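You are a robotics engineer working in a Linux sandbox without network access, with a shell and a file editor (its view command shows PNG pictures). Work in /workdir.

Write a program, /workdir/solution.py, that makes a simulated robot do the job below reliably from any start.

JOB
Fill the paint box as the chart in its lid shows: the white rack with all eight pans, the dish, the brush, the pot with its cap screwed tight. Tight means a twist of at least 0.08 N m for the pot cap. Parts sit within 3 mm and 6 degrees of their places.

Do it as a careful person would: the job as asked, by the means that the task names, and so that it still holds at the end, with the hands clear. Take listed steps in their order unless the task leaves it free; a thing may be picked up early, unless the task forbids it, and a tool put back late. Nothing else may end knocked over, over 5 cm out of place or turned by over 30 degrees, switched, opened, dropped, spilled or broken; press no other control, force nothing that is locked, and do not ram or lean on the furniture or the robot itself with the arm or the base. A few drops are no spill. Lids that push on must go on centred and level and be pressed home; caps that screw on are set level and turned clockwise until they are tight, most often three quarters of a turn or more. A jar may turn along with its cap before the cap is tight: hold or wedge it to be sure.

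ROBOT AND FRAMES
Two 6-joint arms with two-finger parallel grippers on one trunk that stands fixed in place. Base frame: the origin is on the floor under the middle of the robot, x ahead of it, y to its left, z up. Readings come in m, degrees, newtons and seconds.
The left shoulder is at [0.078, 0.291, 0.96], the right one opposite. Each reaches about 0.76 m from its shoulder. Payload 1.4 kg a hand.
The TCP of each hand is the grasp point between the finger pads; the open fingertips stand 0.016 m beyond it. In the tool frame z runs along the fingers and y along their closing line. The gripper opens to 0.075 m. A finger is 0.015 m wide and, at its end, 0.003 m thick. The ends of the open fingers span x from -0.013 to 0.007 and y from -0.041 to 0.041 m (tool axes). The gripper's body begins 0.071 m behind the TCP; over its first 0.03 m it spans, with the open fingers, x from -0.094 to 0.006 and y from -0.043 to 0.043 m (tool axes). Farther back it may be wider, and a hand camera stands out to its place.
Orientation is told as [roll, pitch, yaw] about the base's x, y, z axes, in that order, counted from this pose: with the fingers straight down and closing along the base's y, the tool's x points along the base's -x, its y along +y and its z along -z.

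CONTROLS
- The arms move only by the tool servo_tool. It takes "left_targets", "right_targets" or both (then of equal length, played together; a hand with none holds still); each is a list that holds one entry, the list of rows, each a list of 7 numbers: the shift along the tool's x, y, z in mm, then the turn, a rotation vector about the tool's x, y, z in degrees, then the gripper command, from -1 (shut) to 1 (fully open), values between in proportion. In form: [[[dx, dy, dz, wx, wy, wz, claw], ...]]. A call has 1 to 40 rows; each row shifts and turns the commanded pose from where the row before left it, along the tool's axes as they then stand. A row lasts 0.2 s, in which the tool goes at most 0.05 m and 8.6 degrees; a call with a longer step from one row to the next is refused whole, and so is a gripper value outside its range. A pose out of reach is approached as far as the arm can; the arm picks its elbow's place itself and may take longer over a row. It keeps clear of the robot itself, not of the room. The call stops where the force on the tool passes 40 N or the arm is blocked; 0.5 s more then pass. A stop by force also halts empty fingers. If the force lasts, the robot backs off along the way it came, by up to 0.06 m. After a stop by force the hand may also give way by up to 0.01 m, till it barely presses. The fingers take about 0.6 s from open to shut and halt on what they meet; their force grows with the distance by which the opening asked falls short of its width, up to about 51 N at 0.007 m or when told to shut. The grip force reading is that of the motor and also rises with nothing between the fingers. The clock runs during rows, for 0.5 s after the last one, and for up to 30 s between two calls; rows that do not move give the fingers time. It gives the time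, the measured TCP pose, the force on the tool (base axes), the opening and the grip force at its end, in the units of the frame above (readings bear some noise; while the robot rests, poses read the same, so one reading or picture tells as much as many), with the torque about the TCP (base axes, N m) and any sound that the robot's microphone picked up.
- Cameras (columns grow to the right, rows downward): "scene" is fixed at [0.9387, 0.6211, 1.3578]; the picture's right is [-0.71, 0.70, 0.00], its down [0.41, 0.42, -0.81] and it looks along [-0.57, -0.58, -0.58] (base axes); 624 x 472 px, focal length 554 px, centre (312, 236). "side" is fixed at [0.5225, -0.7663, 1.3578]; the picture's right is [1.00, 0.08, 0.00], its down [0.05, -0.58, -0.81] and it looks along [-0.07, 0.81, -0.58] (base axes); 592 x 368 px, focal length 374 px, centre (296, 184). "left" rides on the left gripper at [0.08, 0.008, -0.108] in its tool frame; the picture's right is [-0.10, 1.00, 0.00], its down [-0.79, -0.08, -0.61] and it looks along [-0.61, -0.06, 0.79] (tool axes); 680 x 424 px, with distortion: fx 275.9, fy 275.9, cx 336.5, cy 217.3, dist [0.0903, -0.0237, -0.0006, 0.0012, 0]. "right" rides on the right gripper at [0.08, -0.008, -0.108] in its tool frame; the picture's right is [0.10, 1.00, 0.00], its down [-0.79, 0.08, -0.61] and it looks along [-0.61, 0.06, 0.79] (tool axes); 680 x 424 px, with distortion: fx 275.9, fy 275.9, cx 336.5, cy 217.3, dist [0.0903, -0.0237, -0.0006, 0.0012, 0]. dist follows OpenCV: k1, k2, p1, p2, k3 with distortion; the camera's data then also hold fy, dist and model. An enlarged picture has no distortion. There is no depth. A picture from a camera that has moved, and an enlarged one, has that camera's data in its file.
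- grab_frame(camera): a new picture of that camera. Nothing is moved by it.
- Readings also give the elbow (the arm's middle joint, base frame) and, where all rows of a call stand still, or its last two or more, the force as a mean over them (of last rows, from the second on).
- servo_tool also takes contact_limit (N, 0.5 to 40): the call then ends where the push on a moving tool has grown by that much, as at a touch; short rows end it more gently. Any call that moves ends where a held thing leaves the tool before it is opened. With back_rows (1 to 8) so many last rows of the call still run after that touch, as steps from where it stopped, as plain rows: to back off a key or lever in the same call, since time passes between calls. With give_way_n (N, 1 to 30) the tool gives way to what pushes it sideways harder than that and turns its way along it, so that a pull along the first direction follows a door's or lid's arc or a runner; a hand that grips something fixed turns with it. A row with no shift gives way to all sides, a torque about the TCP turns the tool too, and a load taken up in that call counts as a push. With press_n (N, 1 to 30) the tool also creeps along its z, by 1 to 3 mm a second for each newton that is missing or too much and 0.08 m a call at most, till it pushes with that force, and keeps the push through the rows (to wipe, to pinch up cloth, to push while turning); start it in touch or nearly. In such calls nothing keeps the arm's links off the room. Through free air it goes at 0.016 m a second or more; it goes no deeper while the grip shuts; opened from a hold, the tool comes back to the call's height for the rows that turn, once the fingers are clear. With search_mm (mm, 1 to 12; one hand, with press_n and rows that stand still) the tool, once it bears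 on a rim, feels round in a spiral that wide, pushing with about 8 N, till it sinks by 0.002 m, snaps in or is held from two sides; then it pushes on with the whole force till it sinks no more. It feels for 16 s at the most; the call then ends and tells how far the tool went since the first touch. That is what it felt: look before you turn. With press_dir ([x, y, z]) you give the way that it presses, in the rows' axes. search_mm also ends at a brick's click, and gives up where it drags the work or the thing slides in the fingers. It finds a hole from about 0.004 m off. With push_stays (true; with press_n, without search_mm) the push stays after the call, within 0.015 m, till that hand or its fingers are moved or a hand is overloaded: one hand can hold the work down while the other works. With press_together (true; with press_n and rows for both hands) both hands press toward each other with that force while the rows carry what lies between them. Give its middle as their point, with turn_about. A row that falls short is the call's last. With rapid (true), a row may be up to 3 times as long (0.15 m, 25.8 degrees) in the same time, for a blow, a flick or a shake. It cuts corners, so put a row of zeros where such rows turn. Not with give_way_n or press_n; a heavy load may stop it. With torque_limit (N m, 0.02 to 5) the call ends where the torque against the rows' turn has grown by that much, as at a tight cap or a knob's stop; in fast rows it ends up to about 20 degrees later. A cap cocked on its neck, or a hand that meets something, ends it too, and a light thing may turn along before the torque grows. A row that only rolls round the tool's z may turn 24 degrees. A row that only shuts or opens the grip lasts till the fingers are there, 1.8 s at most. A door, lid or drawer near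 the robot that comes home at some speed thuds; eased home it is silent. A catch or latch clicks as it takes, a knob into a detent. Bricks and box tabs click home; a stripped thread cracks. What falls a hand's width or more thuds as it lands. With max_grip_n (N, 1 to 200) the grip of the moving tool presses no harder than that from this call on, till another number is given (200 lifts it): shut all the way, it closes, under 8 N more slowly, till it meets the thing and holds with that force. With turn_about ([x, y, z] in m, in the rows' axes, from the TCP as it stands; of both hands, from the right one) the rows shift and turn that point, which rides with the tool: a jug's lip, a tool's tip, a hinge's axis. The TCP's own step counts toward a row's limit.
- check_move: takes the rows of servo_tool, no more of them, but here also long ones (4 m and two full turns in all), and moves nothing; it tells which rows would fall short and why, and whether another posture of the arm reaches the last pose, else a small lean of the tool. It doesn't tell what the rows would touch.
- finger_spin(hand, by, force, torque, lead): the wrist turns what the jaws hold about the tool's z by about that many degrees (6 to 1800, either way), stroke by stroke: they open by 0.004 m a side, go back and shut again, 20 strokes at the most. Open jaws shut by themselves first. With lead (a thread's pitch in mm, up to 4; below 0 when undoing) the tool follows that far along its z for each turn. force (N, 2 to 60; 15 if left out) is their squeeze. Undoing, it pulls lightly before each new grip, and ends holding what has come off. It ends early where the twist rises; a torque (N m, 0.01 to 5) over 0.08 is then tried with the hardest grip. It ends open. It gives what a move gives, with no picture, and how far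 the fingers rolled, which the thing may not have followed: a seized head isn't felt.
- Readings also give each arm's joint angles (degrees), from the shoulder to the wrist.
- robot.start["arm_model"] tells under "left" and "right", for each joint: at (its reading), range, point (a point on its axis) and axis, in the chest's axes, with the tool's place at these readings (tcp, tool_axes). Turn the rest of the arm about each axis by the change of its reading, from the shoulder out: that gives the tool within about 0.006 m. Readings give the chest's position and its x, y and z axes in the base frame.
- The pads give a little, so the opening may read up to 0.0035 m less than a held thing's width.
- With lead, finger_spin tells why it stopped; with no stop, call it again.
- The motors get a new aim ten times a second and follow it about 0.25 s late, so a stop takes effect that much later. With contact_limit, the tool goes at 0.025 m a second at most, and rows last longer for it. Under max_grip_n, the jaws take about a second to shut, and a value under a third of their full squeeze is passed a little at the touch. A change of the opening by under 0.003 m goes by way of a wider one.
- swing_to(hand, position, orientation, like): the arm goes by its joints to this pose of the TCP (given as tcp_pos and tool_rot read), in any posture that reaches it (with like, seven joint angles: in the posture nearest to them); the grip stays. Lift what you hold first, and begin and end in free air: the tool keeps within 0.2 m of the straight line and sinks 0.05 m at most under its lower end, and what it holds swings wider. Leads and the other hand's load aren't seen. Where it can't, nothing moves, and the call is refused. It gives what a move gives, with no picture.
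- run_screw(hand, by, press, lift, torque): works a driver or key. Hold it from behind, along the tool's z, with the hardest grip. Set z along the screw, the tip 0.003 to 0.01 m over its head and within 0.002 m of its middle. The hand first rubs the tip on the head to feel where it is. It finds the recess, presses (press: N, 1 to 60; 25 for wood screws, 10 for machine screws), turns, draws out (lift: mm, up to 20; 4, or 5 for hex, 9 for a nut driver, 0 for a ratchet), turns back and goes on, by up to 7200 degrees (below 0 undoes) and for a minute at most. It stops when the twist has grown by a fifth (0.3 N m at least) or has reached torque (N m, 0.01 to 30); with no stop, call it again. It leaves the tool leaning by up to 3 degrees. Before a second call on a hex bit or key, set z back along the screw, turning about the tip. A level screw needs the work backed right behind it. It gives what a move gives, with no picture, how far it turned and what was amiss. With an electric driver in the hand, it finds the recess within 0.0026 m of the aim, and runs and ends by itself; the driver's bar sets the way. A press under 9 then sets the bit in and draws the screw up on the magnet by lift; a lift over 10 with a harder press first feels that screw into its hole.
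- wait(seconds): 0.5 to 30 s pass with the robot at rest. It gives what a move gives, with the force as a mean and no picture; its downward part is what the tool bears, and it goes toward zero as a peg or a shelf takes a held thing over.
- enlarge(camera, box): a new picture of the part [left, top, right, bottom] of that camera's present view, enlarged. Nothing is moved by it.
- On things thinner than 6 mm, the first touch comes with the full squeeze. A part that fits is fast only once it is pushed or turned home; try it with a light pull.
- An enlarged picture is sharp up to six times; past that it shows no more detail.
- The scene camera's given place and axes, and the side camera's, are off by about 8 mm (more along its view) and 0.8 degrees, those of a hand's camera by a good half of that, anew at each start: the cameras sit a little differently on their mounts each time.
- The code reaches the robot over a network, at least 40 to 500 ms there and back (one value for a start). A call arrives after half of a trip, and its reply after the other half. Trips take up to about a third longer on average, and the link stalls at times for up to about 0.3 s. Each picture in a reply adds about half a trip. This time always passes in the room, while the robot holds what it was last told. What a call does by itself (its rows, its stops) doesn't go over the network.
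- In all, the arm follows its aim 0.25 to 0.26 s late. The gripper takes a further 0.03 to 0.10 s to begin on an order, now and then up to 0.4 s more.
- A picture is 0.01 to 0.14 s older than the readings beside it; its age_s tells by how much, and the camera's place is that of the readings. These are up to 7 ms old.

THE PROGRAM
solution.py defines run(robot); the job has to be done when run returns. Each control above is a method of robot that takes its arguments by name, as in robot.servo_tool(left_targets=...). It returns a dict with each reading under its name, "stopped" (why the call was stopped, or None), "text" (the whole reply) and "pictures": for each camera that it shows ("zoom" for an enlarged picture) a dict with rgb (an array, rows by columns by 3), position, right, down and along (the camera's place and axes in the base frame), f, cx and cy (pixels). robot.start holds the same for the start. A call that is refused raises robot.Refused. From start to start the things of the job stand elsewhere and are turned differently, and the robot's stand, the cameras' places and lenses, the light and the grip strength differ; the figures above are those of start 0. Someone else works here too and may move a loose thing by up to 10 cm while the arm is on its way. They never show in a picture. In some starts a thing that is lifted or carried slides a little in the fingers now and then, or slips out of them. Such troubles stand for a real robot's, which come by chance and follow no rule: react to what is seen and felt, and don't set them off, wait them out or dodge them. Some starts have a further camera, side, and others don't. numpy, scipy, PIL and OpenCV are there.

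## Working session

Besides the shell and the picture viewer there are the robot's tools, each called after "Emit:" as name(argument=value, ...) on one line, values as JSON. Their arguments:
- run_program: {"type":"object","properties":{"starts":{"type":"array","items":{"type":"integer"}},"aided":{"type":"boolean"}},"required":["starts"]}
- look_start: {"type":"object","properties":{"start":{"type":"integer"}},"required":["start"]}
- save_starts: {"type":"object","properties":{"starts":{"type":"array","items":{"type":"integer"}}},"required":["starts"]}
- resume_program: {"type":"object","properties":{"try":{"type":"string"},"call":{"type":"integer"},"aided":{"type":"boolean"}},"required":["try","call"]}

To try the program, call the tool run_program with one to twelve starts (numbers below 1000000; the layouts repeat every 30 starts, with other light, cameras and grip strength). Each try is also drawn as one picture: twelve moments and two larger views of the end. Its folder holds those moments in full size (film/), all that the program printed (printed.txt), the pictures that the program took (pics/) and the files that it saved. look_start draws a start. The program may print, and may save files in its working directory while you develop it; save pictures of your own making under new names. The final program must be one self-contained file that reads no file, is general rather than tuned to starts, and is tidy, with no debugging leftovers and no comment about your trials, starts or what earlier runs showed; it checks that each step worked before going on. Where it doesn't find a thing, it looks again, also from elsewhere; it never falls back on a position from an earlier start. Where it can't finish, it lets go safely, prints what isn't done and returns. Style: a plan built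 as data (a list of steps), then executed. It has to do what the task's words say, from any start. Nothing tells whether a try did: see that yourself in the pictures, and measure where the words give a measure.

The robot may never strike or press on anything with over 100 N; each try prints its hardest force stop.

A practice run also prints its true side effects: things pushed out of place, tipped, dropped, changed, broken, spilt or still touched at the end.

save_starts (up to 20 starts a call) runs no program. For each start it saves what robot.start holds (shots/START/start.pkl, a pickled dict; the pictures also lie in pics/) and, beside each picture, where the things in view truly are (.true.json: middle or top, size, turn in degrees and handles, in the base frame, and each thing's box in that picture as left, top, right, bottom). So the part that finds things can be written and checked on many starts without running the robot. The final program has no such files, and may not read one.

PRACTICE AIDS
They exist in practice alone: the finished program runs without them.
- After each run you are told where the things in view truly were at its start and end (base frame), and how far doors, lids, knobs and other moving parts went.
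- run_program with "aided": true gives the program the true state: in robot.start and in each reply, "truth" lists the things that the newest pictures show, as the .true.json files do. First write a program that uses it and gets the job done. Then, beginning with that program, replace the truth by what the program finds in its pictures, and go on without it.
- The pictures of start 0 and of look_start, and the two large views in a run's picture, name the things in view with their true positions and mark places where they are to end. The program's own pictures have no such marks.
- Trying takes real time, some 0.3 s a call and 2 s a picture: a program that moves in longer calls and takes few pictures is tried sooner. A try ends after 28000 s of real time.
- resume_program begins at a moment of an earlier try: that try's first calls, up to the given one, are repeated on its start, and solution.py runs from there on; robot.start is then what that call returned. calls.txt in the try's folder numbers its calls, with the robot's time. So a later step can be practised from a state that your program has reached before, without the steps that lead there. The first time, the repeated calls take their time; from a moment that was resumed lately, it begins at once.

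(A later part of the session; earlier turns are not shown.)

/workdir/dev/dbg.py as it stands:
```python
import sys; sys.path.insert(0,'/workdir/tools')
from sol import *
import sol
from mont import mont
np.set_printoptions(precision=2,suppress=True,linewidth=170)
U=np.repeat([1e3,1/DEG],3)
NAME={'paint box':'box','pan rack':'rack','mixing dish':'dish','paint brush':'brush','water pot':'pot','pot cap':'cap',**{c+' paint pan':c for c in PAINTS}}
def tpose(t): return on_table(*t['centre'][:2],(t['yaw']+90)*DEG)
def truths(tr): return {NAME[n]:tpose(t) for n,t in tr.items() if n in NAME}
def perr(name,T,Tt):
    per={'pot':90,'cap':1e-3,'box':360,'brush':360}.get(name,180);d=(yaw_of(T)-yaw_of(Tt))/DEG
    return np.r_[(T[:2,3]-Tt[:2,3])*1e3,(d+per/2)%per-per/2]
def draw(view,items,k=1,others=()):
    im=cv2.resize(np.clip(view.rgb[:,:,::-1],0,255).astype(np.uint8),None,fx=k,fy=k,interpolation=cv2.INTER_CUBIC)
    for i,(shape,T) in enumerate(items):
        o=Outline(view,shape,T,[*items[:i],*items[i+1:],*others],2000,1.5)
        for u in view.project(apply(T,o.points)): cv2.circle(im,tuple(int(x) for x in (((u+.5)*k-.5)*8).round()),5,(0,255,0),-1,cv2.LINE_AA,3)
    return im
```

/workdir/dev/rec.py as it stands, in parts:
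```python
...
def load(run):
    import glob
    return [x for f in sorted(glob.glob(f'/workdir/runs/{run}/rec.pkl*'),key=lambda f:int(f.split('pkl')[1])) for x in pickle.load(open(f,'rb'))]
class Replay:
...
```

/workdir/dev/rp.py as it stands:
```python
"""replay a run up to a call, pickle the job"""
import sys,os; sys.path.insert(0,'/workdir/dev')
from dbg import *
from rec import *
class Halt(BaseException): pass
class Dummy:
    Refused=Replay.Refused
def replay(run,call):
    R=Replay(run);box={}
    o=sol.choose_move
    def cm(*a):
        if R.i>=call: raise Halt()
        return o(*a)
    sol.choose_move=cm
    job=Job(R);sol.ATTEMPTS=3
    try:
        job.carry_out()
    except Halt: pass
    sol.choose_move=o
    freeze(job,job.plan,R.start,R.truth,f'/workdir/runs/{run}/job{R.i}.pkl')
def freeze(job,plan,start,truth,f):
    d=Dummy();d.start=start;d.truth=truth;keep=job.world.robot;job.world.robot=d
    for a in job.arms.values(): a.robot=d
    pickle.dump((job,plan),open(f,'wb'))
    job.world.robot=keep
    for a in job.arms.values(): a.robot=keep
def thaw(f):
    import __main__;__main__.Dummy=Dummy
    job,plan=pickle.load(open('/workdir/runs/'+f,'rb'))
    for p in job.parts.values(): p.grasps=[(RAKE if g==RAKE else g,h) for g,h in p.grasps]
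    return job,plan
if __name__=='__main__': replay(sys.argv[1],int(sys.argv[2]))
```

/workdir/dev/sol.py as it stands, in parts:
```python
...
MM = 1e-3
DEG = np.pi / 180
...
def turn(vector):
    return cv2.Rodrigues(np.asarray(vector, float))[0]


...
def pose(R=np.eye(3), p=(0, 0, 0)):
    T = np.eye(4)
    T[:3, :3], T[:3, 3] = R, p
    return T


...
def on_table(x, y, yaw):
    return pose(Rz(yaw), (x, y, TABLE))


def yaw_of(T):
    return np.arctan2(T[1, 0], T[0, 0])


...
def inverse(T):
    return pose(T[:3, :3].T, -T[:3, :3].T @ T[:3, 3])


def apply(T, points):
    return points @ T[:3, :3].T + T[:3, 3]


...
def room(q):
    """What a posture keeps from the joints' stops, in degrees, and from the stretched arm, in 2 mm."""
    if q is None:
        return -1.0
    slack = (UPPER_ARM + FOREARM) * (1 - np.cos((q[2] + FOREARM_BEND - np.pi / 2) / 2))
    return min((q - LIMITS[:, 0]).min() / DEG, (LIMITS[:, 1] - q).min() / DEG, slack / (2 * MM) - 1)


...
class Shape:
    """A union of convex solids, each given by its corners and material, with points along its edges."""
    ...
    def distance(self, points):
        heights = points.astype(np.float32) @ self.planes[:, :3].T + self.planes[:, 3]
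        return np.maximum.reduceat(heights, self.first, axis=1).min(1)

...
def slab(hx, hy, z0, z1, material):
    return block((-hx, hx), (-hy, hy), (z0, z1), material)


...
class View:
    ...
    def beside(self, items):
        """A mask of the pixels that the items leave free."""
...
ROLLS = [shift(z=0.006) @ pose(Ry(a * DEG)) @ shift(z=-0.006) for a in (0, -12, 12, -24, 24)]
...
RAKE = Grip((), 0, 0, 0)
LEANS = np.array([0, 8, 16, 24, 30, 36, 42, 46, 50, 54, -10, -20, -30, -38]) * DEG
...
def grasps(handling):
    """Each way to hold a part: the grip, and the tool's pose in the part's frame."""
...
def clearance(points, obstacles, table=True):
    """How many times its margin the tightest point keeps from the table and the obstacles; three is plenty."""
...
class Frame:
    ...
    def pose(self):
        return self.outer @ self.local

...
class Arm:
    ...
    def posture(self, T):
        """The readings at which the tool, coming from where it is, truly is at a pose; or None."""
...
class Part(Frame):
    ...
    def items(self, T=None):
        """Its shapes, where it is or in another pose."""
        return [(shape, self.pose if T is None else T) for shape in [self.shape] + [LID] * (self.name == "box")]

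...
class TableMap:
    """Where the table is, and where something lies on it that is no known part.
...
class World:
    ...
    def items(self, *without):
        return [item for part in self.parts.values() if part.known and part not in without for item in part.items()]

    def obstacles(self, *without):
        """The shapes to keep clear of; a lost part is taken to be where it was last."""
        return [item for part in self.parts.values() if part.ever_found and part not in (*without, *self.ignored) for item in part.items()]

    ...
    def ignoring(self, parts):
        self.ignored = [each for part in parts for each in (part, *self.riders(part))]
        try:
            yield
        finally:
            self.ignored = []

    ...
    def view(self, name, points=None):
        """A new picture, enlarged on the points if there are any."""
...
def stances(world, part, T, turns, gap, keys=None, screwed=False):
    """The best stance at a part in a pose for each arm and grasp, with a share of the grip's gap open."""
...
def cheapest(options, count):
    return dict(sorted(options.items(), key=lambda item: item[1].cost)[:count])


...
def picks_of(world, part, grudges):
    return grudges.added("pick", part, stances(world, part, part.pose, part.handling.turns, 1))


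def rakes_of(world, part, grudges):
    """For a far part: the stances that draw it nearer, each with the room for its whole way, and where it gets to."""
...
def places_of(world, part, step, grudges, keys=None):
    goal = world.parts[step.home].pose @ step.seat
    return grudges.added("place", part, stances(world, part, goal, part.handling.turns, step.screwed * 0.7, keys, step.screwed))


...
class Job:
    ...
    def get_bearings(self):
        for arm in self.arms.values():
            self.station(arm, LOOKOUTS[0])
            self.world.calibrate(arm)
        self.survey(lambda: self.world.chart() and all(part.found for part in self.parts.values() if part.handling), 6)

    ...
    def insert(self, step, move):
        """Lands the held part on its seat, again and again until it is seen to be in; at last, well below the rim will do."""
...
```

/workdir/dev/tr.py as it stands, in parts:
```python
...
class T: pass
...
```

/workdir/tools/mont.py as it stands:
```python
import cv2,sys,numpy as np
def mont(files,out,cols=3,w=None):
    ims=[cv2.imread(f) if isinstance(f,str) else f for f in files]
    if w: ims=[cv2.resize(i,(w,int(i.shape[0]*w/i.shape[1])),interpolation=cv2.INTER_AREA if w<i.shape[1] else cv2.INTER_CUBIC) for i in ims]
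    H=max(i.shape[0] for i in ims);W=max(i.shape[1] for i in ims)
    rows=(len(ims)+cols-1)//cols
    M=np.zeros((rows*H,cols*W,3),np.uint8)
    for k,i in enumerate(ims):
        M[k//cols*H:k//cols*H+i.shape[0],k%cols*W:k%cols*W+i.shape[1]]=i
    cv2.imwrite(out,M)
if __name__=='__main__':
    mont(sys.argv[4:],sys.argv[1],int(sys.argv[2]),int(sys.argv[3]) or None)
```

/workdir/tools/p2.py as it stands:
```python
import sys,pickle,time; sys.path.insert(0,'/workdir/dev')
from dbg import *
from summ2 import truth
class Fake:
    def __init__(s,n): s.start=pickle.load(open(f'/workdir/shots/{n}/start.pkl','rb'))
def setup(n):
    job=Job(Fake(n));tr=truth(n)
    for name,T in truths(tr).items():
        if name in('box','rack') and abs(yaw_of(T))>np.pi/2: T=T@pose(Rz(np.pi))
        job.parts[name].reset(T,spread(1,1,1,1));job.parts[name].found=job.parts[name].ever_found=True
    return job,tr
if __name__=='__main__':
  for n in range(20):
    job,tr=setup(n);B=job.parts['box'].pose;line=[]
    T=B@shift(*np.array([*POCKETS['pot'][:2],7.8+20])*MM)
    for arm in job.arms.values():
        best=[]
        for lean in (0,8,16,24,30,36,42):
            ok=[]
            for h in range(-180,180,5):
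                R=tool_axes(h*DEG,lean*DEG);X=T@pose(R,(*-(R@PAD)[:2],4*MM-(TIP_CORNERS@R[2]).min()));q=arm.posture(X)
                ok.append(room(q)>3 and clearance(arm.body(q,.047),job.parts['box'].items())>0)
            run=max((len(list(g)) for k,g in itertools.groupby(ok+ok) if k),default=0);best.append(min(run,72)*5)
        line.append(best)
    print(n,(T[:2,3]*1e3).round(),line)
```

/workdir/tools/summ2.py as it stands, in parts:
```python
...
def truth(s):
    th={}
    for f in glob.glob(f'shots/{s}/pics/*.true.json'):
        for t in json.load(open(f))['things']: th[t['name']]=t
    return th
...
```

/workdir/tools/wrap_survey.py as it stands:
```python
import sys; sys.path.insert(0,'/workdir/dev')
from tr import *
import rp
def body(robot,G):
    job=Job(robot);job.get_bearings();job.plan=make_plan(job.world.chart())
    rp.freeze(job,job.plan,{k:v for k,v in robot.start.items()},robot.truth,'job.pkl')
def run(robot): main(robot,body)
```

View /tmp/a.png

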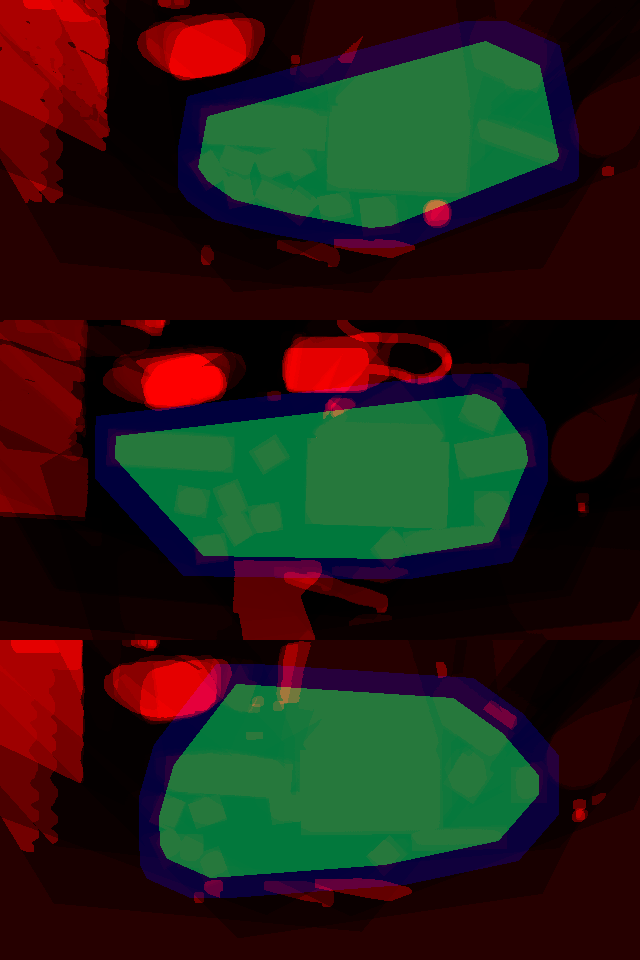

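```bash
cd /workdir && cat tools/summ2.py | head -20; cat > tools/q1.py <<'E'
"""top-down maps of all layouts from the truths"""
import sys; sys.path.insert(0,'/workdir/dev'); sys.path.insert(0,'/workdir/tools')
from p2 import *
for n in (24,25,28):
    tr=truth(n)
    print(n)
    for k,t in tr.items():
        if k not in NAME: print('  ',k,t.get('centre'),t.get('size'),t.get('yaw'),t.get('corners',''))
E
python tools/q1.py
```

```text
import json,glob,pickle,sys,numpy as np
def truth(s):
    th={}
    for f in glob.glob(f'shots/{s}/pics/*.true.json'):
        for t in json.load(open(f))['things']: th[t['name']]=t
    return th
if __name__=='__main__':
  names=set()
  for s in range(20):
    th=truth(s); names|=set(th)
    d=pickle.load(open(f'shots/{s}/start.pkl','rb'))
    o=f'{s:2d} {len(d["pictures"])} '
    for n in ['paint box','pan rack','mixing dish','paint brush','water pot','pot cap']:
        t=th.get(n)
        o+= f"{n.split()[1]} {t['centre'][0]:.2f},{t['centre'][1]:5.2f},{t['yaw']:4.0f} | " if t else 'none |'
    P=np.array([t['centre'] for n,t in th.items() if 'paint pan' in n])
    print(o,len(P),P.min(0)[:2],P.max(0)[:2], th['paint box']['foot_top_z'], 'mind',min(np.linalg.norm(a-b) for i,a in enumerate(P) for b in P[:i]).round(3))
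  print(names)
24
   paint box lid [0.662, -0.187, 0.836] None None 
25
   paint box lid [0.653, -0.138, 0.836] None None 
   folded glasses [0.678, 0.07, 0.781] [0.138, 0.05, 0.041] -86.0 
28
   gold star [0.49, -0.54, 0.782] [0.032, 0.018, 0.045] -91.0 
   cross beam [0.46, -0.685, 0.765] [0.184, 0.024, 0.01] -86.0 
```

```bash
cd /workdir && cat > tools/q2.py <<'E'
import sys; sys.path.insert(0,'/workdir/dev'); sys.path.insert(0,'/workdir/tools')
from p3 import *
from rp import thaw
job,plan=thaw('037_start24/job.pkl');w=job.world
part=job.parts['brush'];step=[s for s in plan if s.part=='brush'][0]
print(part.pose[:3,3],yaw_of(part.pose)/DEG,job.parts['stand'].pose[:3,3])
def show(d,n=8):
    for (arm,i),s in list(cheapest(d,n).items()):
        g,h=part.grasps[i];print('  ',arm.hand,i,'head %.0f lean %.0f'%(g.headings[i//14%len(g.headings)],LEANS[i%14]/DEG),'cost %.1f'%s.cost)
print('picks');show(picks_of(w,part,job.grudges))
print('places');show(places_of(w,part,step,job.grudges))
for n in ('stand','box','dish','cap'):
    with w.ignoring([job.parts[n]]): print('without',n);show(picks_of(w,part,job.grudges),4)
arm=w.arms['right']
for i,(g,h) in enumerate(part.grasps):
    print(i,LEANS[i%14]/DEG,['%.1f/%.1f'%(room(q),clearance(arm.body(q,.0265),w.obstacles(part))) if (q:=arm.posture(part.pose@t@h)) is not None else '-' for t in ROLLS])
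E
python tools/q2.py; python - <<'E'
import cv2,numpy as np
ims=[cv2.imread(f'/workdir/runs/037_start{s}/dbg/{n:04d}.jpg') for s,n in ((28,12),(28,16),(25,35),(25,39))]
print([i.shape for i in ims])
cv2.imwrite('/tmp/a.png',np.vstack([np.hstack(ims[:2]),np.hstack(ims[2:])]))
E
```

```text
[ 0.57 -0.42  0.76] -19.9286441022455 [ 0.61 -0.59  0.76]
picks
   right 24 head -90 lean -10 cost 4.4
   right 25 head -90 lean -20 cost 7.2
places
   right 0 head 90 lean 0 cost 1.6
   right 1 head 90 lean 8 cost 1.6
   right 10 head 90 lean -10 cost 1.8
   right 2 head 90 lean 16 cost 1.8
   right 24 head -90 lean -10 cost 2.0
   right 14 head -90 lean 0 cost 2.0
   right 3 head 90 lean 24 cost 2.2
   right 15 head -90 lean 8 cost 2.2
without stand
   right 24 head -90 lean -10 cost 4.4
   right 25 head -90 lean -20 cost 7.1
without box
   right 24 head -90 lean -10 cost 4.4
   right 25 head -90 lean -20 cost 7.2
without dish
   right 24 head -90 lean -10 cost 4.4
   right 25 head -90 lean -20 cost 7.2
without cap
   right 24 head -90 lean -10 cost 4.4
   right 25 head -90 lean -20 cost 7.2
0 0.0 ['-', '24.8/-1.4', '-', '39.2/-4.5', '-']
1 8.0 ['1.4/1.6', '28.2/-1.1', '-', '36.4/-3.8', '-']
2 16.0 ['3.2/1.6', '30.3/-1.0', '-', '33.6/-3.6', '-']
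3 24.0 ['4.1/1.6', '30.8/-1.0', '-', '30.7/-3.5', '-']
4 29.999999999999996 ['4.2/1.6', '28.5/-1.0', '-', '28.4/-3.5', '-']
5 36.0 ['3.7/1.6', '26.0/-1.0', '-', '25.8/-3.4', '-']
6 42.0 ['2.6/1.7', '23.1/-1.0', '-', '23.0/-3.4', '-']
7 46.0 ['1.4/1.7', '21.0/-1.0', '-', '20.8/-3.4', '-']
8 50.0 ['-0.0/0.5', '18.6/-1.0', '-', '18.2/-3.4', '-']
9 54.0 ['-', '15.8/-1.4', '-', '15.3/-3.4', '-']
10 -10.0 ['-', '19.0/-1.1', '-', '42.9/-3.8', '-']
11 -20.0 ['-', '11.4/-1.1', '-', '33.4/-3.6', '-']
12 -29.999999999999996 ['-', '2.2/-1.1', '-', '21.7/-3.6', '-']
13 -38.0 ['-', '-', '-', '10.9/-3.7', '-']
14 0.0 ['3.9/1.6', '26.7/-1.5', '-', '26.8/-4.6', '-']
15 8.0 ['2.5/1.6', '23.8/-1.2', '-', '23.8/-3.9', '-']
16 16.0 ['0.1/0.8', '20.5/-1.2', '-', '20.4/-3.8', '-']
17 24.0 ['-', '16.8/-1.2', '-', '16.5/-3.8', '-']
18 29.999999999999996 ['-', '13.7/-1.2', '-', '13.2/-3.8', '-']
19 36.0 ['-', '10.1/-1.2', '-', '9.2/-3.7', '-']
20 42.0 ['-', '5.9/-1.2', '-', '4.5/-3.7', '-']
21 46.0 ['-', '2.6/-1.2', '-', '0.7/-3.7', '-']
22 50.0 ['-', '-1.1/-1.2', '-', '-3.6/-3.7', '-']
23 54.0 ['-', '-', '-', '-8.6/-3.7', '-']
24 -10.0 ['4.3/1.6', '29.8/-1.3', '-', '30.3/-3.9', '-']
25 -20.0 ['3.3/1.5', '27.1/-1.3', '-', '33.9/-3.9', '-']
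26 -29.999999999999996 ['0.9/0.4', '22.4/-1.3', '-', '37.6/-4.0', '-']
27 -38.0 ['-', '17.2/-1.3', '-', '35.9/-4.0', '-']
[(424, 680, 3), (424, 680, 3), (424, 680, 3), (424, 680, 3)]
```

View /tmp/a.png

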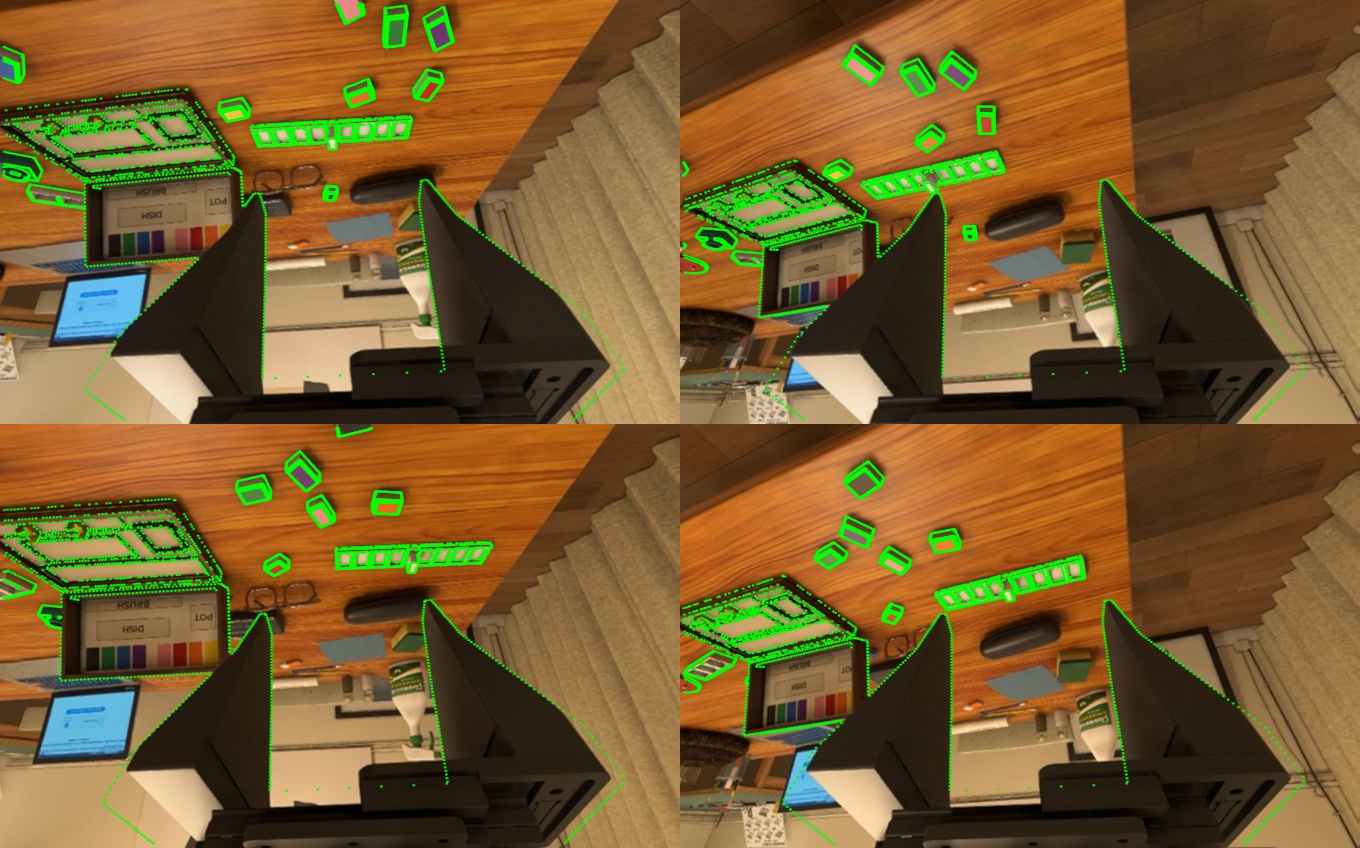

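```bash
cd /workdir && cat > tools/q3.py <<'E'
import sys; sys.path.insert(0,'/workdir/dev'); sys.path.insert(0,'/workdir/tools')
from p3 import *
from rp import thaw
def glasses(x,y): return (Shape(slab(25,69,0,41,'hand'),5),on_table(x,y,4*DEG))
for run,name,G in (('037_start25','blue',glasses(.678,.07)),('037_start28','black',glasses(.678,.07))):
    job,plan=thaw(run+'/job.pkl');w=job.world
    part=job.parts[name];step=[s for s in plan if s.part==name][0]
    print(run,part.pose[:3,3]*1e3,yaw_of(part.pose)/DEG,job.parts['box'].pose[:3,3]*1e3)
    def show(d,n=12):
        for (arm,i),s in list(cheapest(d,n).items()):
            g,h=part.grasps[i];T=part.pose@s.turn@h
            b=s.body.copy();b[:,3]=MM
            print('  ',arm.hand,i,'w',g.width,'dir %.0f lean %.0f xaxis %s'%(np.arctan2(T[1,2],T[0,2])/DEG,np.arccos(-T[2,2])/DEG,T[:3,0].round(1)),'cost %.1f room %.1f'%(s.cost,room(arm.posture(T))),'glasses %.0f'%G[0].distance(apply(inverse(G[1]),b[:,:3])).min().__mul__(1e3))
    others=[p for p in job.parts.values() if p is not part and p.name!='stand']
    with w.ignoring(others):
        print('picks');show(picks_of(w,part,job.grudges))
        print('rakes');show(rakes_of(w,part,job.grudges)[0])
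        print('rake stances');show(stances(w,part,part.pose,part.handling.turns,0,[(a,i) for a in w.arms.values() for i,(g,_) in enumerate(part.grasps) if g is RAKE]),40)
E
python tools/q3.py
```

```text
037_start25 [673.64 -41.04 760.  ] 53.89662376957409 [ 536.18 -133.84  759.63]
picks
   right 8 w 19 dir 54 lean 50 xaxis [-0.4 -0.5 -0.8] cost 7.2 room 10.5 glasses 24
   right 7 w 19 dir 54 lean 46 xaxis [-0.4 -0.6 -0.7] cost 8.1 room 4.2 glasses 23
   right 36 w 19 dir 54 lean 50 xaxis [-0.4 -0.5 -0.8] cost 8.8 room 14.0 glasses 32
   right 35 w 19 dir 54 lean 46 xaxis [-0.4 -0.6 -0.7] cost 8.8 room 7.7 glasses 30
   right 34 w 19 dir 54 lean 42 xaxis [-0.4 -0.6 -0.7] cost 18.5 room 1.1 glasses 27
rakes
   right 122 w 0 dir 24 lean 50 xaxis [ 0.4 -0.9 -0. ] cost 6.4 room 25.4 glasses 6
   right 123 w 0 dir 24 lean 50 xaxis [-0.4  0.9  0. ] cost 6.5 room 24.8 glasses 24
   right 114 w 0 dir 9 lean 50 xaxis [ 0.2 -1.  -0. ] cost 6.6 room 17.3 glasses 3
   right 130 w 0 dir 39 lean 50 xaxis [ 0.6 -0.8 -0. ] cost 6.6 room 21.5 glasses 12
   right 131 w 0 dir 39 lean 50 xaxis [-0.6  0.8  0. ] cost 6.7 room 15.1 glasses 22
   right 115 w 0 dir 9 lean 50 xaxis [-0.2  1.   0. ] cost 6.8 room 16.2 glasses 30
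   right 124 w 0 dir 24 lean 56 xaxis [ 0.4 -0.9 -0. ] cost 7.0 room 32.7 glasses 7
   right 116 w 0 dir 9 lean 56 xaxis [ 0.2 -1.  -0. ] cost 7.1 room 24.4 glasses 5
   right 125 w 0 dir 24 lean 56 xaxis [-0.4  0.9  0. ] cost 7.1 room 27.8 glasses 25
   right 133 w 0 dir 39 lean 56 xaxis [-0.6  0.8  0. ] cost 7.2 room 22.2 glasses 22
   right 132 w 0 dir 39 lean 56 xaxis [ 0.6 -0.8 -0. ] cost 7.3 room 22.6 glasses 14
   right 117 w 0 dir 9 lean 56 xaxis [-0.2  1.   0. ] cost 7.5 room 17.1 glasses 30
rake stances
   right 122 w 0 dir 24 lean 50 xaxis [ 0.4 -0.9 -0. ] cost 6.4 room 25.4 glasses 6
   right 123 w 0 dir 24 lean 50 xaxis [-0.4  0.9  0. ] cost 6.5 room 24.8 glasses 24
   right 114 w 0 dir 9 lean 50 xaxis [ 0.2 -1.  -0. ] cost 6.6 room 17.3 glasses 3
   right 130 w 0 dir 39 lean 50 xaxis [ 0.6 -0.8 -0. ] cost 6.6 room 21.5 glasses 12
   right 131 w 0 dir 39 lean 50 xaxis [-0.6  0.8  0. ] cost 6.7 room 15.1 glasses 22
   right 115 w 0 dir 9 lean 50 xaxis [-0.2  1.   0. ] cost 6.8 room 16.2 glasses 30
   right 124 w 0 dir 24 lean 56 xaxis [ 0.4 -0.9 -0. ] cost 7.0 room 32.7 glasses 7
   right 116 w 0 dir 9 lean 56 xaxis [ 0.2 -1.  -0. ] cost 7.1 room 24.4 glasses 5
   right 125 w 0 dir 24 lean 56 xaxis [-0.4  0.9  0. ] cost 7.1 room 27.8 glasses 25
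   right 133 w 0 dir 39 lean 56 xaxis [-0.6  0.8  0. ] cost 7.2 room 22.2 glasses 22
   right 132 w 0 dir 39 lean 56 xaxis [ 0.6 -0.8 -0. ] cost 7.3 room 22.6 glasses 14
   right 117 w 0 dir 9 lean 56 xaxis [-0.2  1.   0. ] cost 7.5 room 17.1 glasses 30
   right 42 w 0 dir 54 lean 50 xaxis [ 0.8 -0.6 -0. ] cost 7.6 room 8.2 glasses 18
   left 93 w 0 dir -36 lean 56 xaxis [0.6 0.8 0. ] cost 7.7 room 13.3 glasses 13
   left 100 w 0 dir -21 lean 56 xaxis [-0.4 -0.9 -0. ] cost 7.7 room 13.4 glasses -8
   left 85 w 0 dir -51 lean 56 xaxis [0.8 0.6 0. ] cost 7.7 room 13.6 glasses 6
   right 108 w 0 dir -6 lean 56 xaxis [-0.1 -1.  -0. ] cost 7.7 room 9.9 glasses -1
   right 118 w 0 dir 9 lean 62 xaxis [ 0.2 -1.  -0. ] cost 7.8 room 29.8 glasses 4
   right 126 w 0 dir 24 lean 62 xaxis [ 0.4 -0.9 -0. ] cost 7.9 room 33.0 glasses 8
   left 108 w 0 dir -6 lean 56 xaxis [-0.1 -1.  -0. ] cost 7.9 room 11.8 glasses -1
   right 135 w 0 dir 39 lean 62 xaxis [-0.6  0.8  0. ] cost 7.9 room 27.6 glasses 22
   right 127 w 0 dir 24 lean 62 xaxis [-0.4  0.9  0. ] cost 8.0 room 27.4 glasses 25
   right 44 w 0 dir 54 lean 56 xaxis [ 0.8 -0.6 -0. ] cost 8.0 room 10.4 glasses 21
   left 83 w 0 dir -51 lean 50 xaxis [0.8 0.6 0. ] cost 8.0 room 6.5 glasses 5
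   right 134 w 0 dir 39 lean 62 xaxis [ 0.6 -0.8 -0. ] cost 8.1 room 23.8 glasses 15
   left 98 w 0 dir -21 lean 50 xaxis [-0.4 -0.9 -0. ] cost 8.1 room 6.1 glasses -7
   left 91 w 0 dir -36 lean 50 xaxis [0.6 0.8 0. ] cost 8.1 room 5.9 glasses 14
   right 110 w 0 dir -6 lean 62 xaxis [-0.1 -1.  -0. ] cost 8.2 room 15.2 glasses -1
   left 106 w 0 dir -6 lean 50 xaxis [-0.1 -1.  -0. ] cost 8.2 room 6.0 glasses -1
   left 95 w 0 dir -36 lean 62 xaxis [0.6 0.8 0. ] cost 8.2 room 19.0 glasses 10
   left 102 w 0 dir -21 lean 62 xaxis [-0.4 -0.9 -0. ] cost 8.3 room 19.1 glasses -7
   right 119 w 0 dir 9 lean 62 xaxis [-0.2  1.   0. ] cost 8.3 room 18.2 glasses 30
   left 87 w 0 dir -51 lean 62 xaxis [0.8 0.6 0. ] cost 8.3 room 18.5 glasses 7
   right 45 w 0 dir 54 lean 56 xaxis [-0.8  0.6  0. ] cost 8.3 room 6.8 glasses 19
   right 47 w 0 dir 54 lean 62 xaxis [-0.8  0.6  0. ] cost 8.4 room 12.1 glasses 19
   left 92 w 0 dir -36 lean 56 xaxis [-0.6 -0.8 -0. ] cost 8.5 room 6.8 glasses -12
   left 94 w 0 dir -36 lean 62 xaxis [-0.6 -0.8 -0. ] cost 8.5 room 12.4 glasses -15
   right 46 w 0 dir 54 lean 62 xaxis [ 0.8 -0.6 -0. ] cost 8.5 room 13.2 glasses 22
   left 103 w 0 dir -21 lean 62 xaxis [0.4 0.9 0. ] cost 8.5 room 11.8 glasses 18
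   left 110 w 0 dir -6 lean 62 xaxis [-0.1 -1.  -0. ] cost 8.6 room 13.7 glasses -1
037_start28 [752.71 140.74 759.96] -19.340393679793145 [ 554.9  -124.14  759.79]
picks
rakes
   left 60 w 0 dir 11 lean 56 xaxis [ 0.2 -1.  -0. ] cost 7.0 room 7.5 glasses -14
   left 62 w 0 dir 11 lean 62 xaxis [ 0.2 -1.  -0. ] cost 7.1 room 13.1 glasses -18
   left 55 w 0 dir -4 lean 62 xaxis [ 0.1  1.  -0. ] cost 8.0 room 6.2 glasses -18
   left 64 w 0 dir 11 lean 68 xaxis [ 0.2 -1.  -0. ] cost 8.1 room 16.6 glasses -15
   left 133 w 0 dir -34 lean 56 xaxis [ 0.6  0.8 -0. ] cost 8.2 room 8.8 glasses -10
   left 52 w 0 dir -4 lean 56 xaxis [-0.1 -1.   0. ] cost 8.3 room 8.3 glasses -4
   left 45 w 0 dir -19 lean 56 xaxis [ 0.3  0.9 -0. ] cost 8.3 room 8.1 glasses -15
   left 57 w 0 dir -4 lean 68 xaxis [ 0.1  1.  -0. ] cost 8.5 room 10.1 glasses -19
   left 47 w 0 dir -19 lean 62 xaxis [ 0.3  0.9 -0. ] cost 8.5 room 13.8 glasses -17
   left 54 w 0 dir -4 lean 62 xaxis [-0.1 -1.   0. ] cost 8.5 room 14.0 glasses -4
   left 135 w 0 dir -34 lean 62 xaxis [ 0.6  0.8 -0. ] cost 8.5 room 14.4 glasses -15
   left 46 w 0 dir -19 lean 62 xaxis [-0.3 -0.9  0. ] cost 9.1 room 8.0 glasses -1
rake stances
   left 60 w 0 dir 11 lean 56 xaxis [ 0.2 -1.  -0. ] cost 7.0 room 7.5 glasses -14
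   left 62 w 0 dir 11 lean 62 xaxis [ 0.2 -1.  -0. ] cost 7.1 room 13.1 glasses -18
   left 55 w 0 dir -4 lean 62 xaxis [ 0.1  1.  -0. ] cost 8.0 room 6.2 glasses -18
   left 64 w 0 dir 11 lean 68 xaxis [ 0.2 -1.  -0. ] cost 8.1 room 16.6 glasses -15
   left 133 w 0 dir -34 lean 56 xaxis [ 0.6  0.8 -0. ] cost 8.2 room 8.8 glasses -10
   left 52 w 0 dir -4 lean 56 xaxis [-0.1 -1.   0. ] cost 8.3 room 8.3 glasses -4
   left 45 w 0 dir -19 lean 56 xaxis [ 0.3  0.9 -0. ] cost 8.3 room 8.1 glasses -14
   left 57 w 0 dir -4 lean 68 xaxis [ 0.1  1.  -0. ] cost 8.5 room 10.1 glasses -19
   left 47 w 0 dir -19 lean 62 xaxis [ 0.3  0.9 -0. ] cost 8.5 room 13.8 glasses -17
   left 54 w 0 dir -4 lean 62 xaxis [-0.1 -1.   0. ] cost 8.5 room 14.0 glasses -4
   left 135 w 0 dir -34 lean 62 xaxis [ 0.6  0.8 -0. ] cost 8.5 room 14.4 glasses -15
   left 46 w 0 dir -19 lean 62 xaxis [-0.3 -0.9  0. ] cost 9.1 room 8.0 glasses 5
   left 72 w 0 dir 26 lean 68 xaxis [ 0.4 -0.9 -0. ] cost 9.4 room 6.3 glasses -17
   left 49 w 0 dir -19 lean 68 xaxis [ 0.3  0.9 -0. ] cost 9.5 room 17.7 glasses -19
   left 56 w 0 dir -4 lean 68 xaxis [-0.1 -1.   0. ] cost 9.5 room 17.8 glasses -4
   left 137 w 0 dir -34 lean 68 xaxis [ 0.6  0.8 -0. ] cost 9.5 room 18.1 glasses -19
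   left 127 w 0 dir -49 lean 62 xaxis [ 0.8  0.7 -0. ] cost 9.6 room 6.7 glasses -12
   left 48 w 0 dir -19 lean 68 xaxis [-0.3 -0.9  0. ] cost 9.8 room 11.9 glasses 5
   left 129 w 0 dir -49 lean 68 xaxis [ 0.8  0.7 -0. ] cost 10.1 room 10.6 glasses -15
   left 70 w 0 dir 26 lean 62 xaxis [ 0.4 -0.9 -0. ] cost 11.6 room 2.2 glasses -18
   left 44 w 0 dir -19 lean 56 xaxis [-0.3 -0.9  0. ] cost 12.0 room 2.3 glasses 5
   left 125 w 0 dir -49 lean 56 xaxis [ 0.8  0.7 -0. ] cost 12.4 room 1.7 glasses -9
   left 131 w 0 dir -34 lean 50 xaxis [ 0.6  0.8 -0. ] cost 14.1 room 1.5 glasses -5
   left 50 w 0 dir -4 lean 50 xaxis [-0.1 -1.   0. ] cost 20.7 room 0.8 glasses -3
```

```bash
cd /workdir && awk '$2>615 && $2<760' runs/036_start28/calls.txt | grep -v servo | tr '\n' ';'; ls runs/036_start28/pics | grep png | awk -F_ '$1>=285 && $1<=360' | tr '\n' ' '
```

```text
274 628.5 s grab_frame;276 634.0 s grab_frame;279 639.2 s enlarge;286 663.9 s grab_frame;288 673.5 s grab_frame;291 678.6 s enlarge;298 697.8 s enlarge;305 711.0 s grab_frame;307 717.0 s grab_frame;310 723.0 s enlarge;317 742.2 s grab_frame;318 743.1 s enlarge;320 746.6 s enlarge;286_zoom.png 289_left.png 292_left.png 295_zoom.png 310_left.png 312_left.png 315_zoom.png 321_left.png 323_left.png 326_zoom.png 334_left.png 336_left.png 339_zoom.png 346_zoom.png 354_left.png 356_left.png 359_zoom.png 
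```

```bash
cd /workdir && python - <<'E'
import cv2,numpy as np
fs='310_left 312_left 315_zoom 321_left 323_left 326_zoom 334_left 336_left'.split()
ims=[cv2.resize(cv2.imread(f'/workdir/runs/036_start28/pics/{f}.png'),(680,424)) for f in fs]
cv2.imwrite('/tmp/a.png',np.vstack([np.hstack(ims[k:k+2]) for k in range(0,8,2)]))
E
```

```text
(no output)
```

View /tmp/a.png

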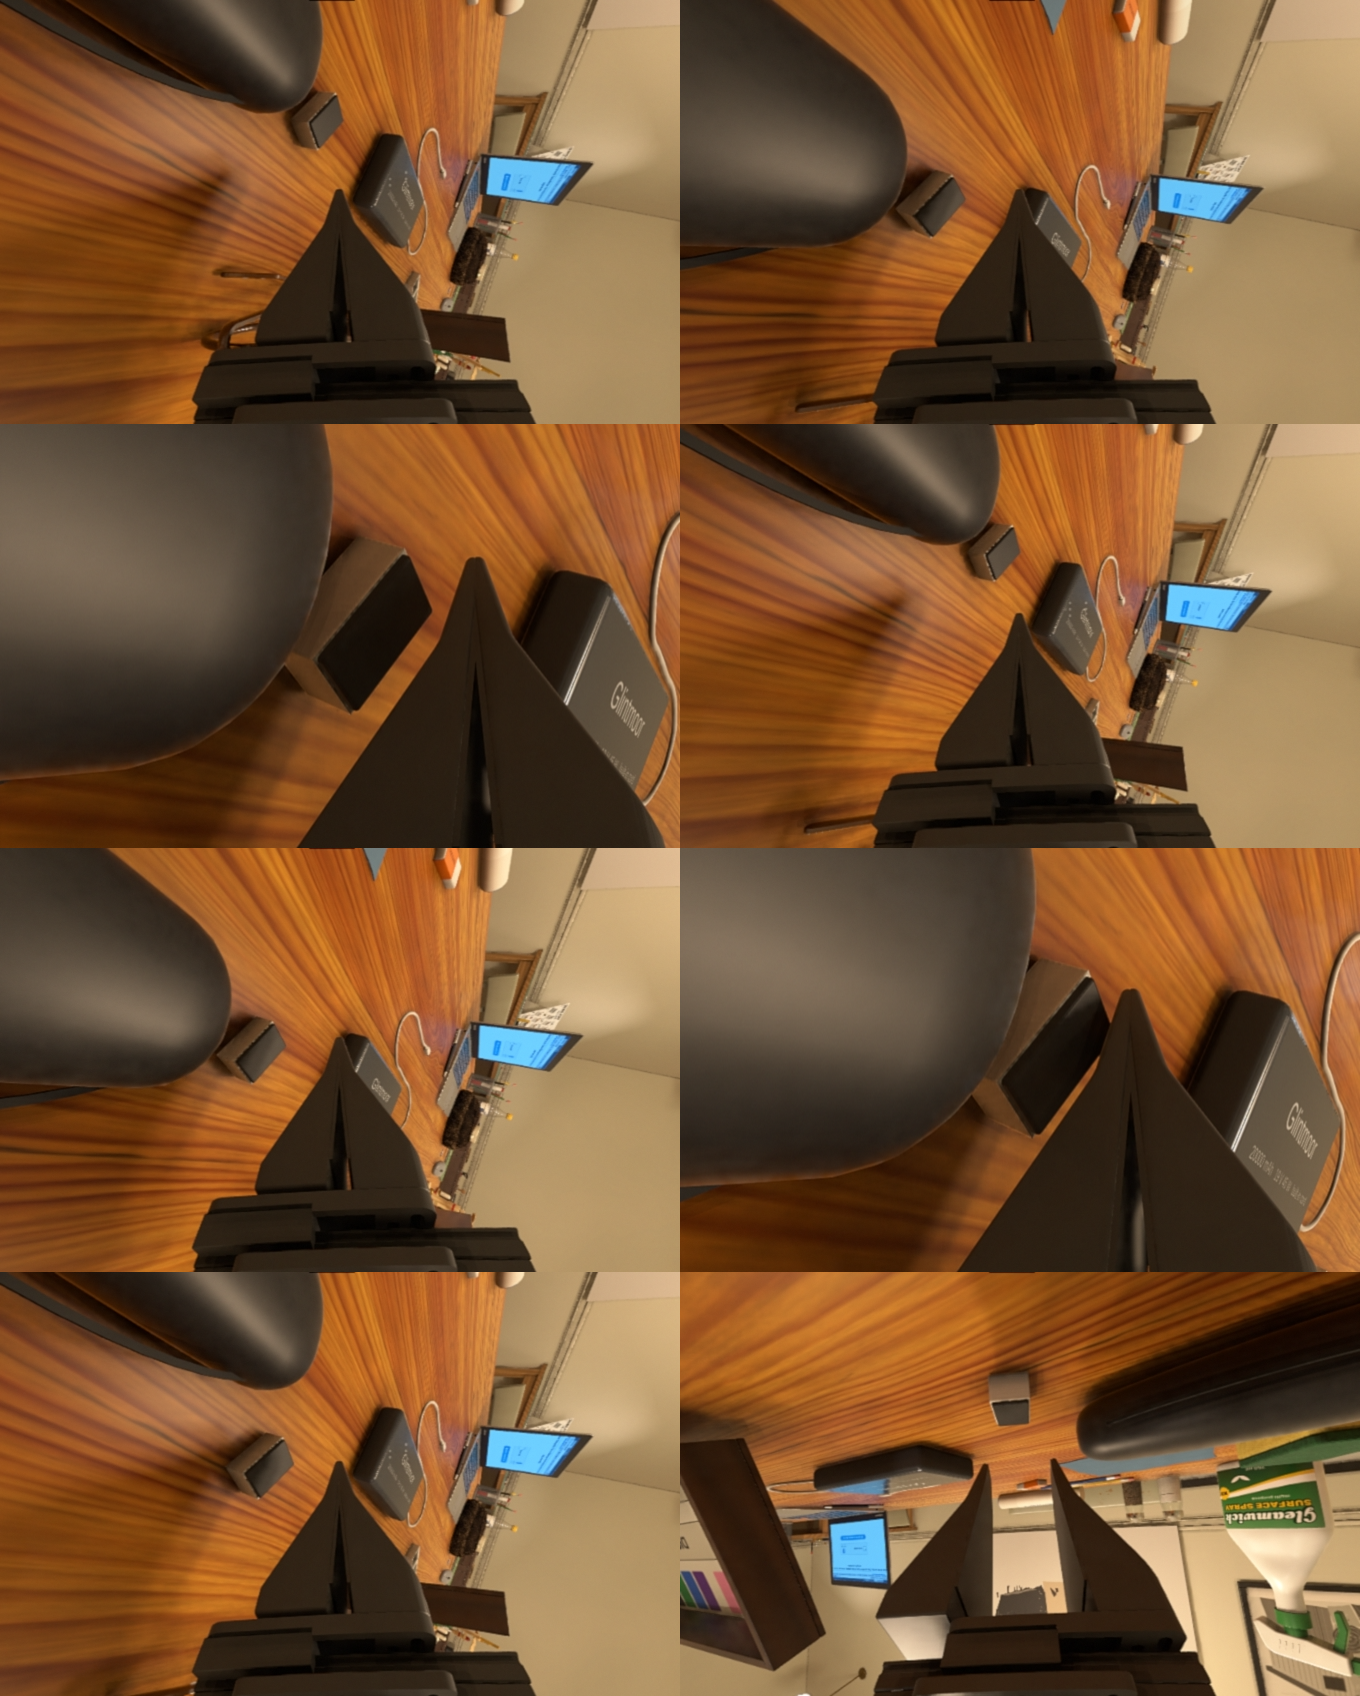

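```bash
cd /workdir && cp -r src src_old10
cat > tools/q4.py <<'E'
"""collect wide views (with camera pose and masks) by replaying the survey"""
import sys; sys.path.insert(0,'/workdir/dev'); sys.path.insert(0,'/workdir/tools')
from dbg import *
from rec import *
out={}
for run in sys.argv[1:]:
    R=Replay(run);job=Job(R);L=[]
    def note(s,view,items,o=TableMap.note): L.append((view.rgb.astype(np.float16),view.T.copy(),view.f,view.centre,view.size,view.beside(items).astype(bool),view.name))
    o=TableMap.note
    TableMap.note=lambda s,v,i:(note(s,v,i),o(s,v,i))
    try: job.get_bearings()
    except Exception as e: print(run,'ERR',e)
    TableMap.note=o
    print(run,len(L),flush=True)
    pickle.dump((L,R.truth,job.parts['box'].pose),open(f'/tmp/views_{run}.pkl','wb'))
E
(python tools/q4.py 037_start28 037_start24 035_start211 035_start307 035_start33 035_start309 035_start310 &  python tools/q4.py 037_start25 035_start312 035_start313 035_start316 035_start317 035_start319 035_start300; wait)
```

```text
037_start28 6
037_start24 6
037_start25 25
035_start211 7
035_start312 8
035_start307 4
035_start313 6
035_start33 9
035_start316 6
035_start317 6
035_start309 10
035_start310 7
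035_start319 11
035_start300 9
```

```bash
cd /workdir && cat > tools/q5.py <<'E'
import sys,pickle; sys.path.insert(0,'/workdir/dev'); sys.path.insert(0,'/workdir/tools')
from dbg import *
def lines(rgb):
    g=cv2.GaussianBlur(rgb[...,0],(0,0),0.7)
    c=cv2.morphologyEx(g,cv2.MORPH_CLOSE,cv2.getStructuringElement(cv2.MORPH_ELLIPSE,(9,9)))
    return 1-g/(c+5)
rows=[]
for run in sys.argv[1:]:
    L,tr,B=pickle.load(open(f'/tmp/views_{run}.pkl','rb'));G=tr.get('folded glasses',{}).get('centre',[.678,.07,.78]);row=[]
    for rgb,T,f,c,size,free,name in L:
        l=(np.array(G)-T[:3,3])@T[:3,:3];u=(f*l[:2]/l[2]+c).astype(int)
        if l[2]>0 and (u>[110,60]).all() and (u<size-[110,60]).all() and free[u[1],u[0]] and len(row)<3:
            rgb=rgb.astype(np.float32);s=np.s_[u[1]-60:u[1]+60,u[0]-110:u[0]+110]
            d=lines(rgb);m=np.dstack([d>.4,d>.3,d>.22])*255
            row.append(np.hstack([rgb[s][...,::-1],m[s]*free[s][...,None]]))
    if row: rows.append(np.hstack(row+[row[0]*0]*(3-len(row))))
cv2.imwrite('/tmp/a.png',np.clip(np.vstack(rows),0,255).astype(np.uint8))
E
python tools/q5.py 037_start28 037_start24 037_start25 035_start211 035_start307 035_start33 035_start309 035_start310 035_start312 035_start313 035_start316 035_start317
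```

```text
(no output)
```

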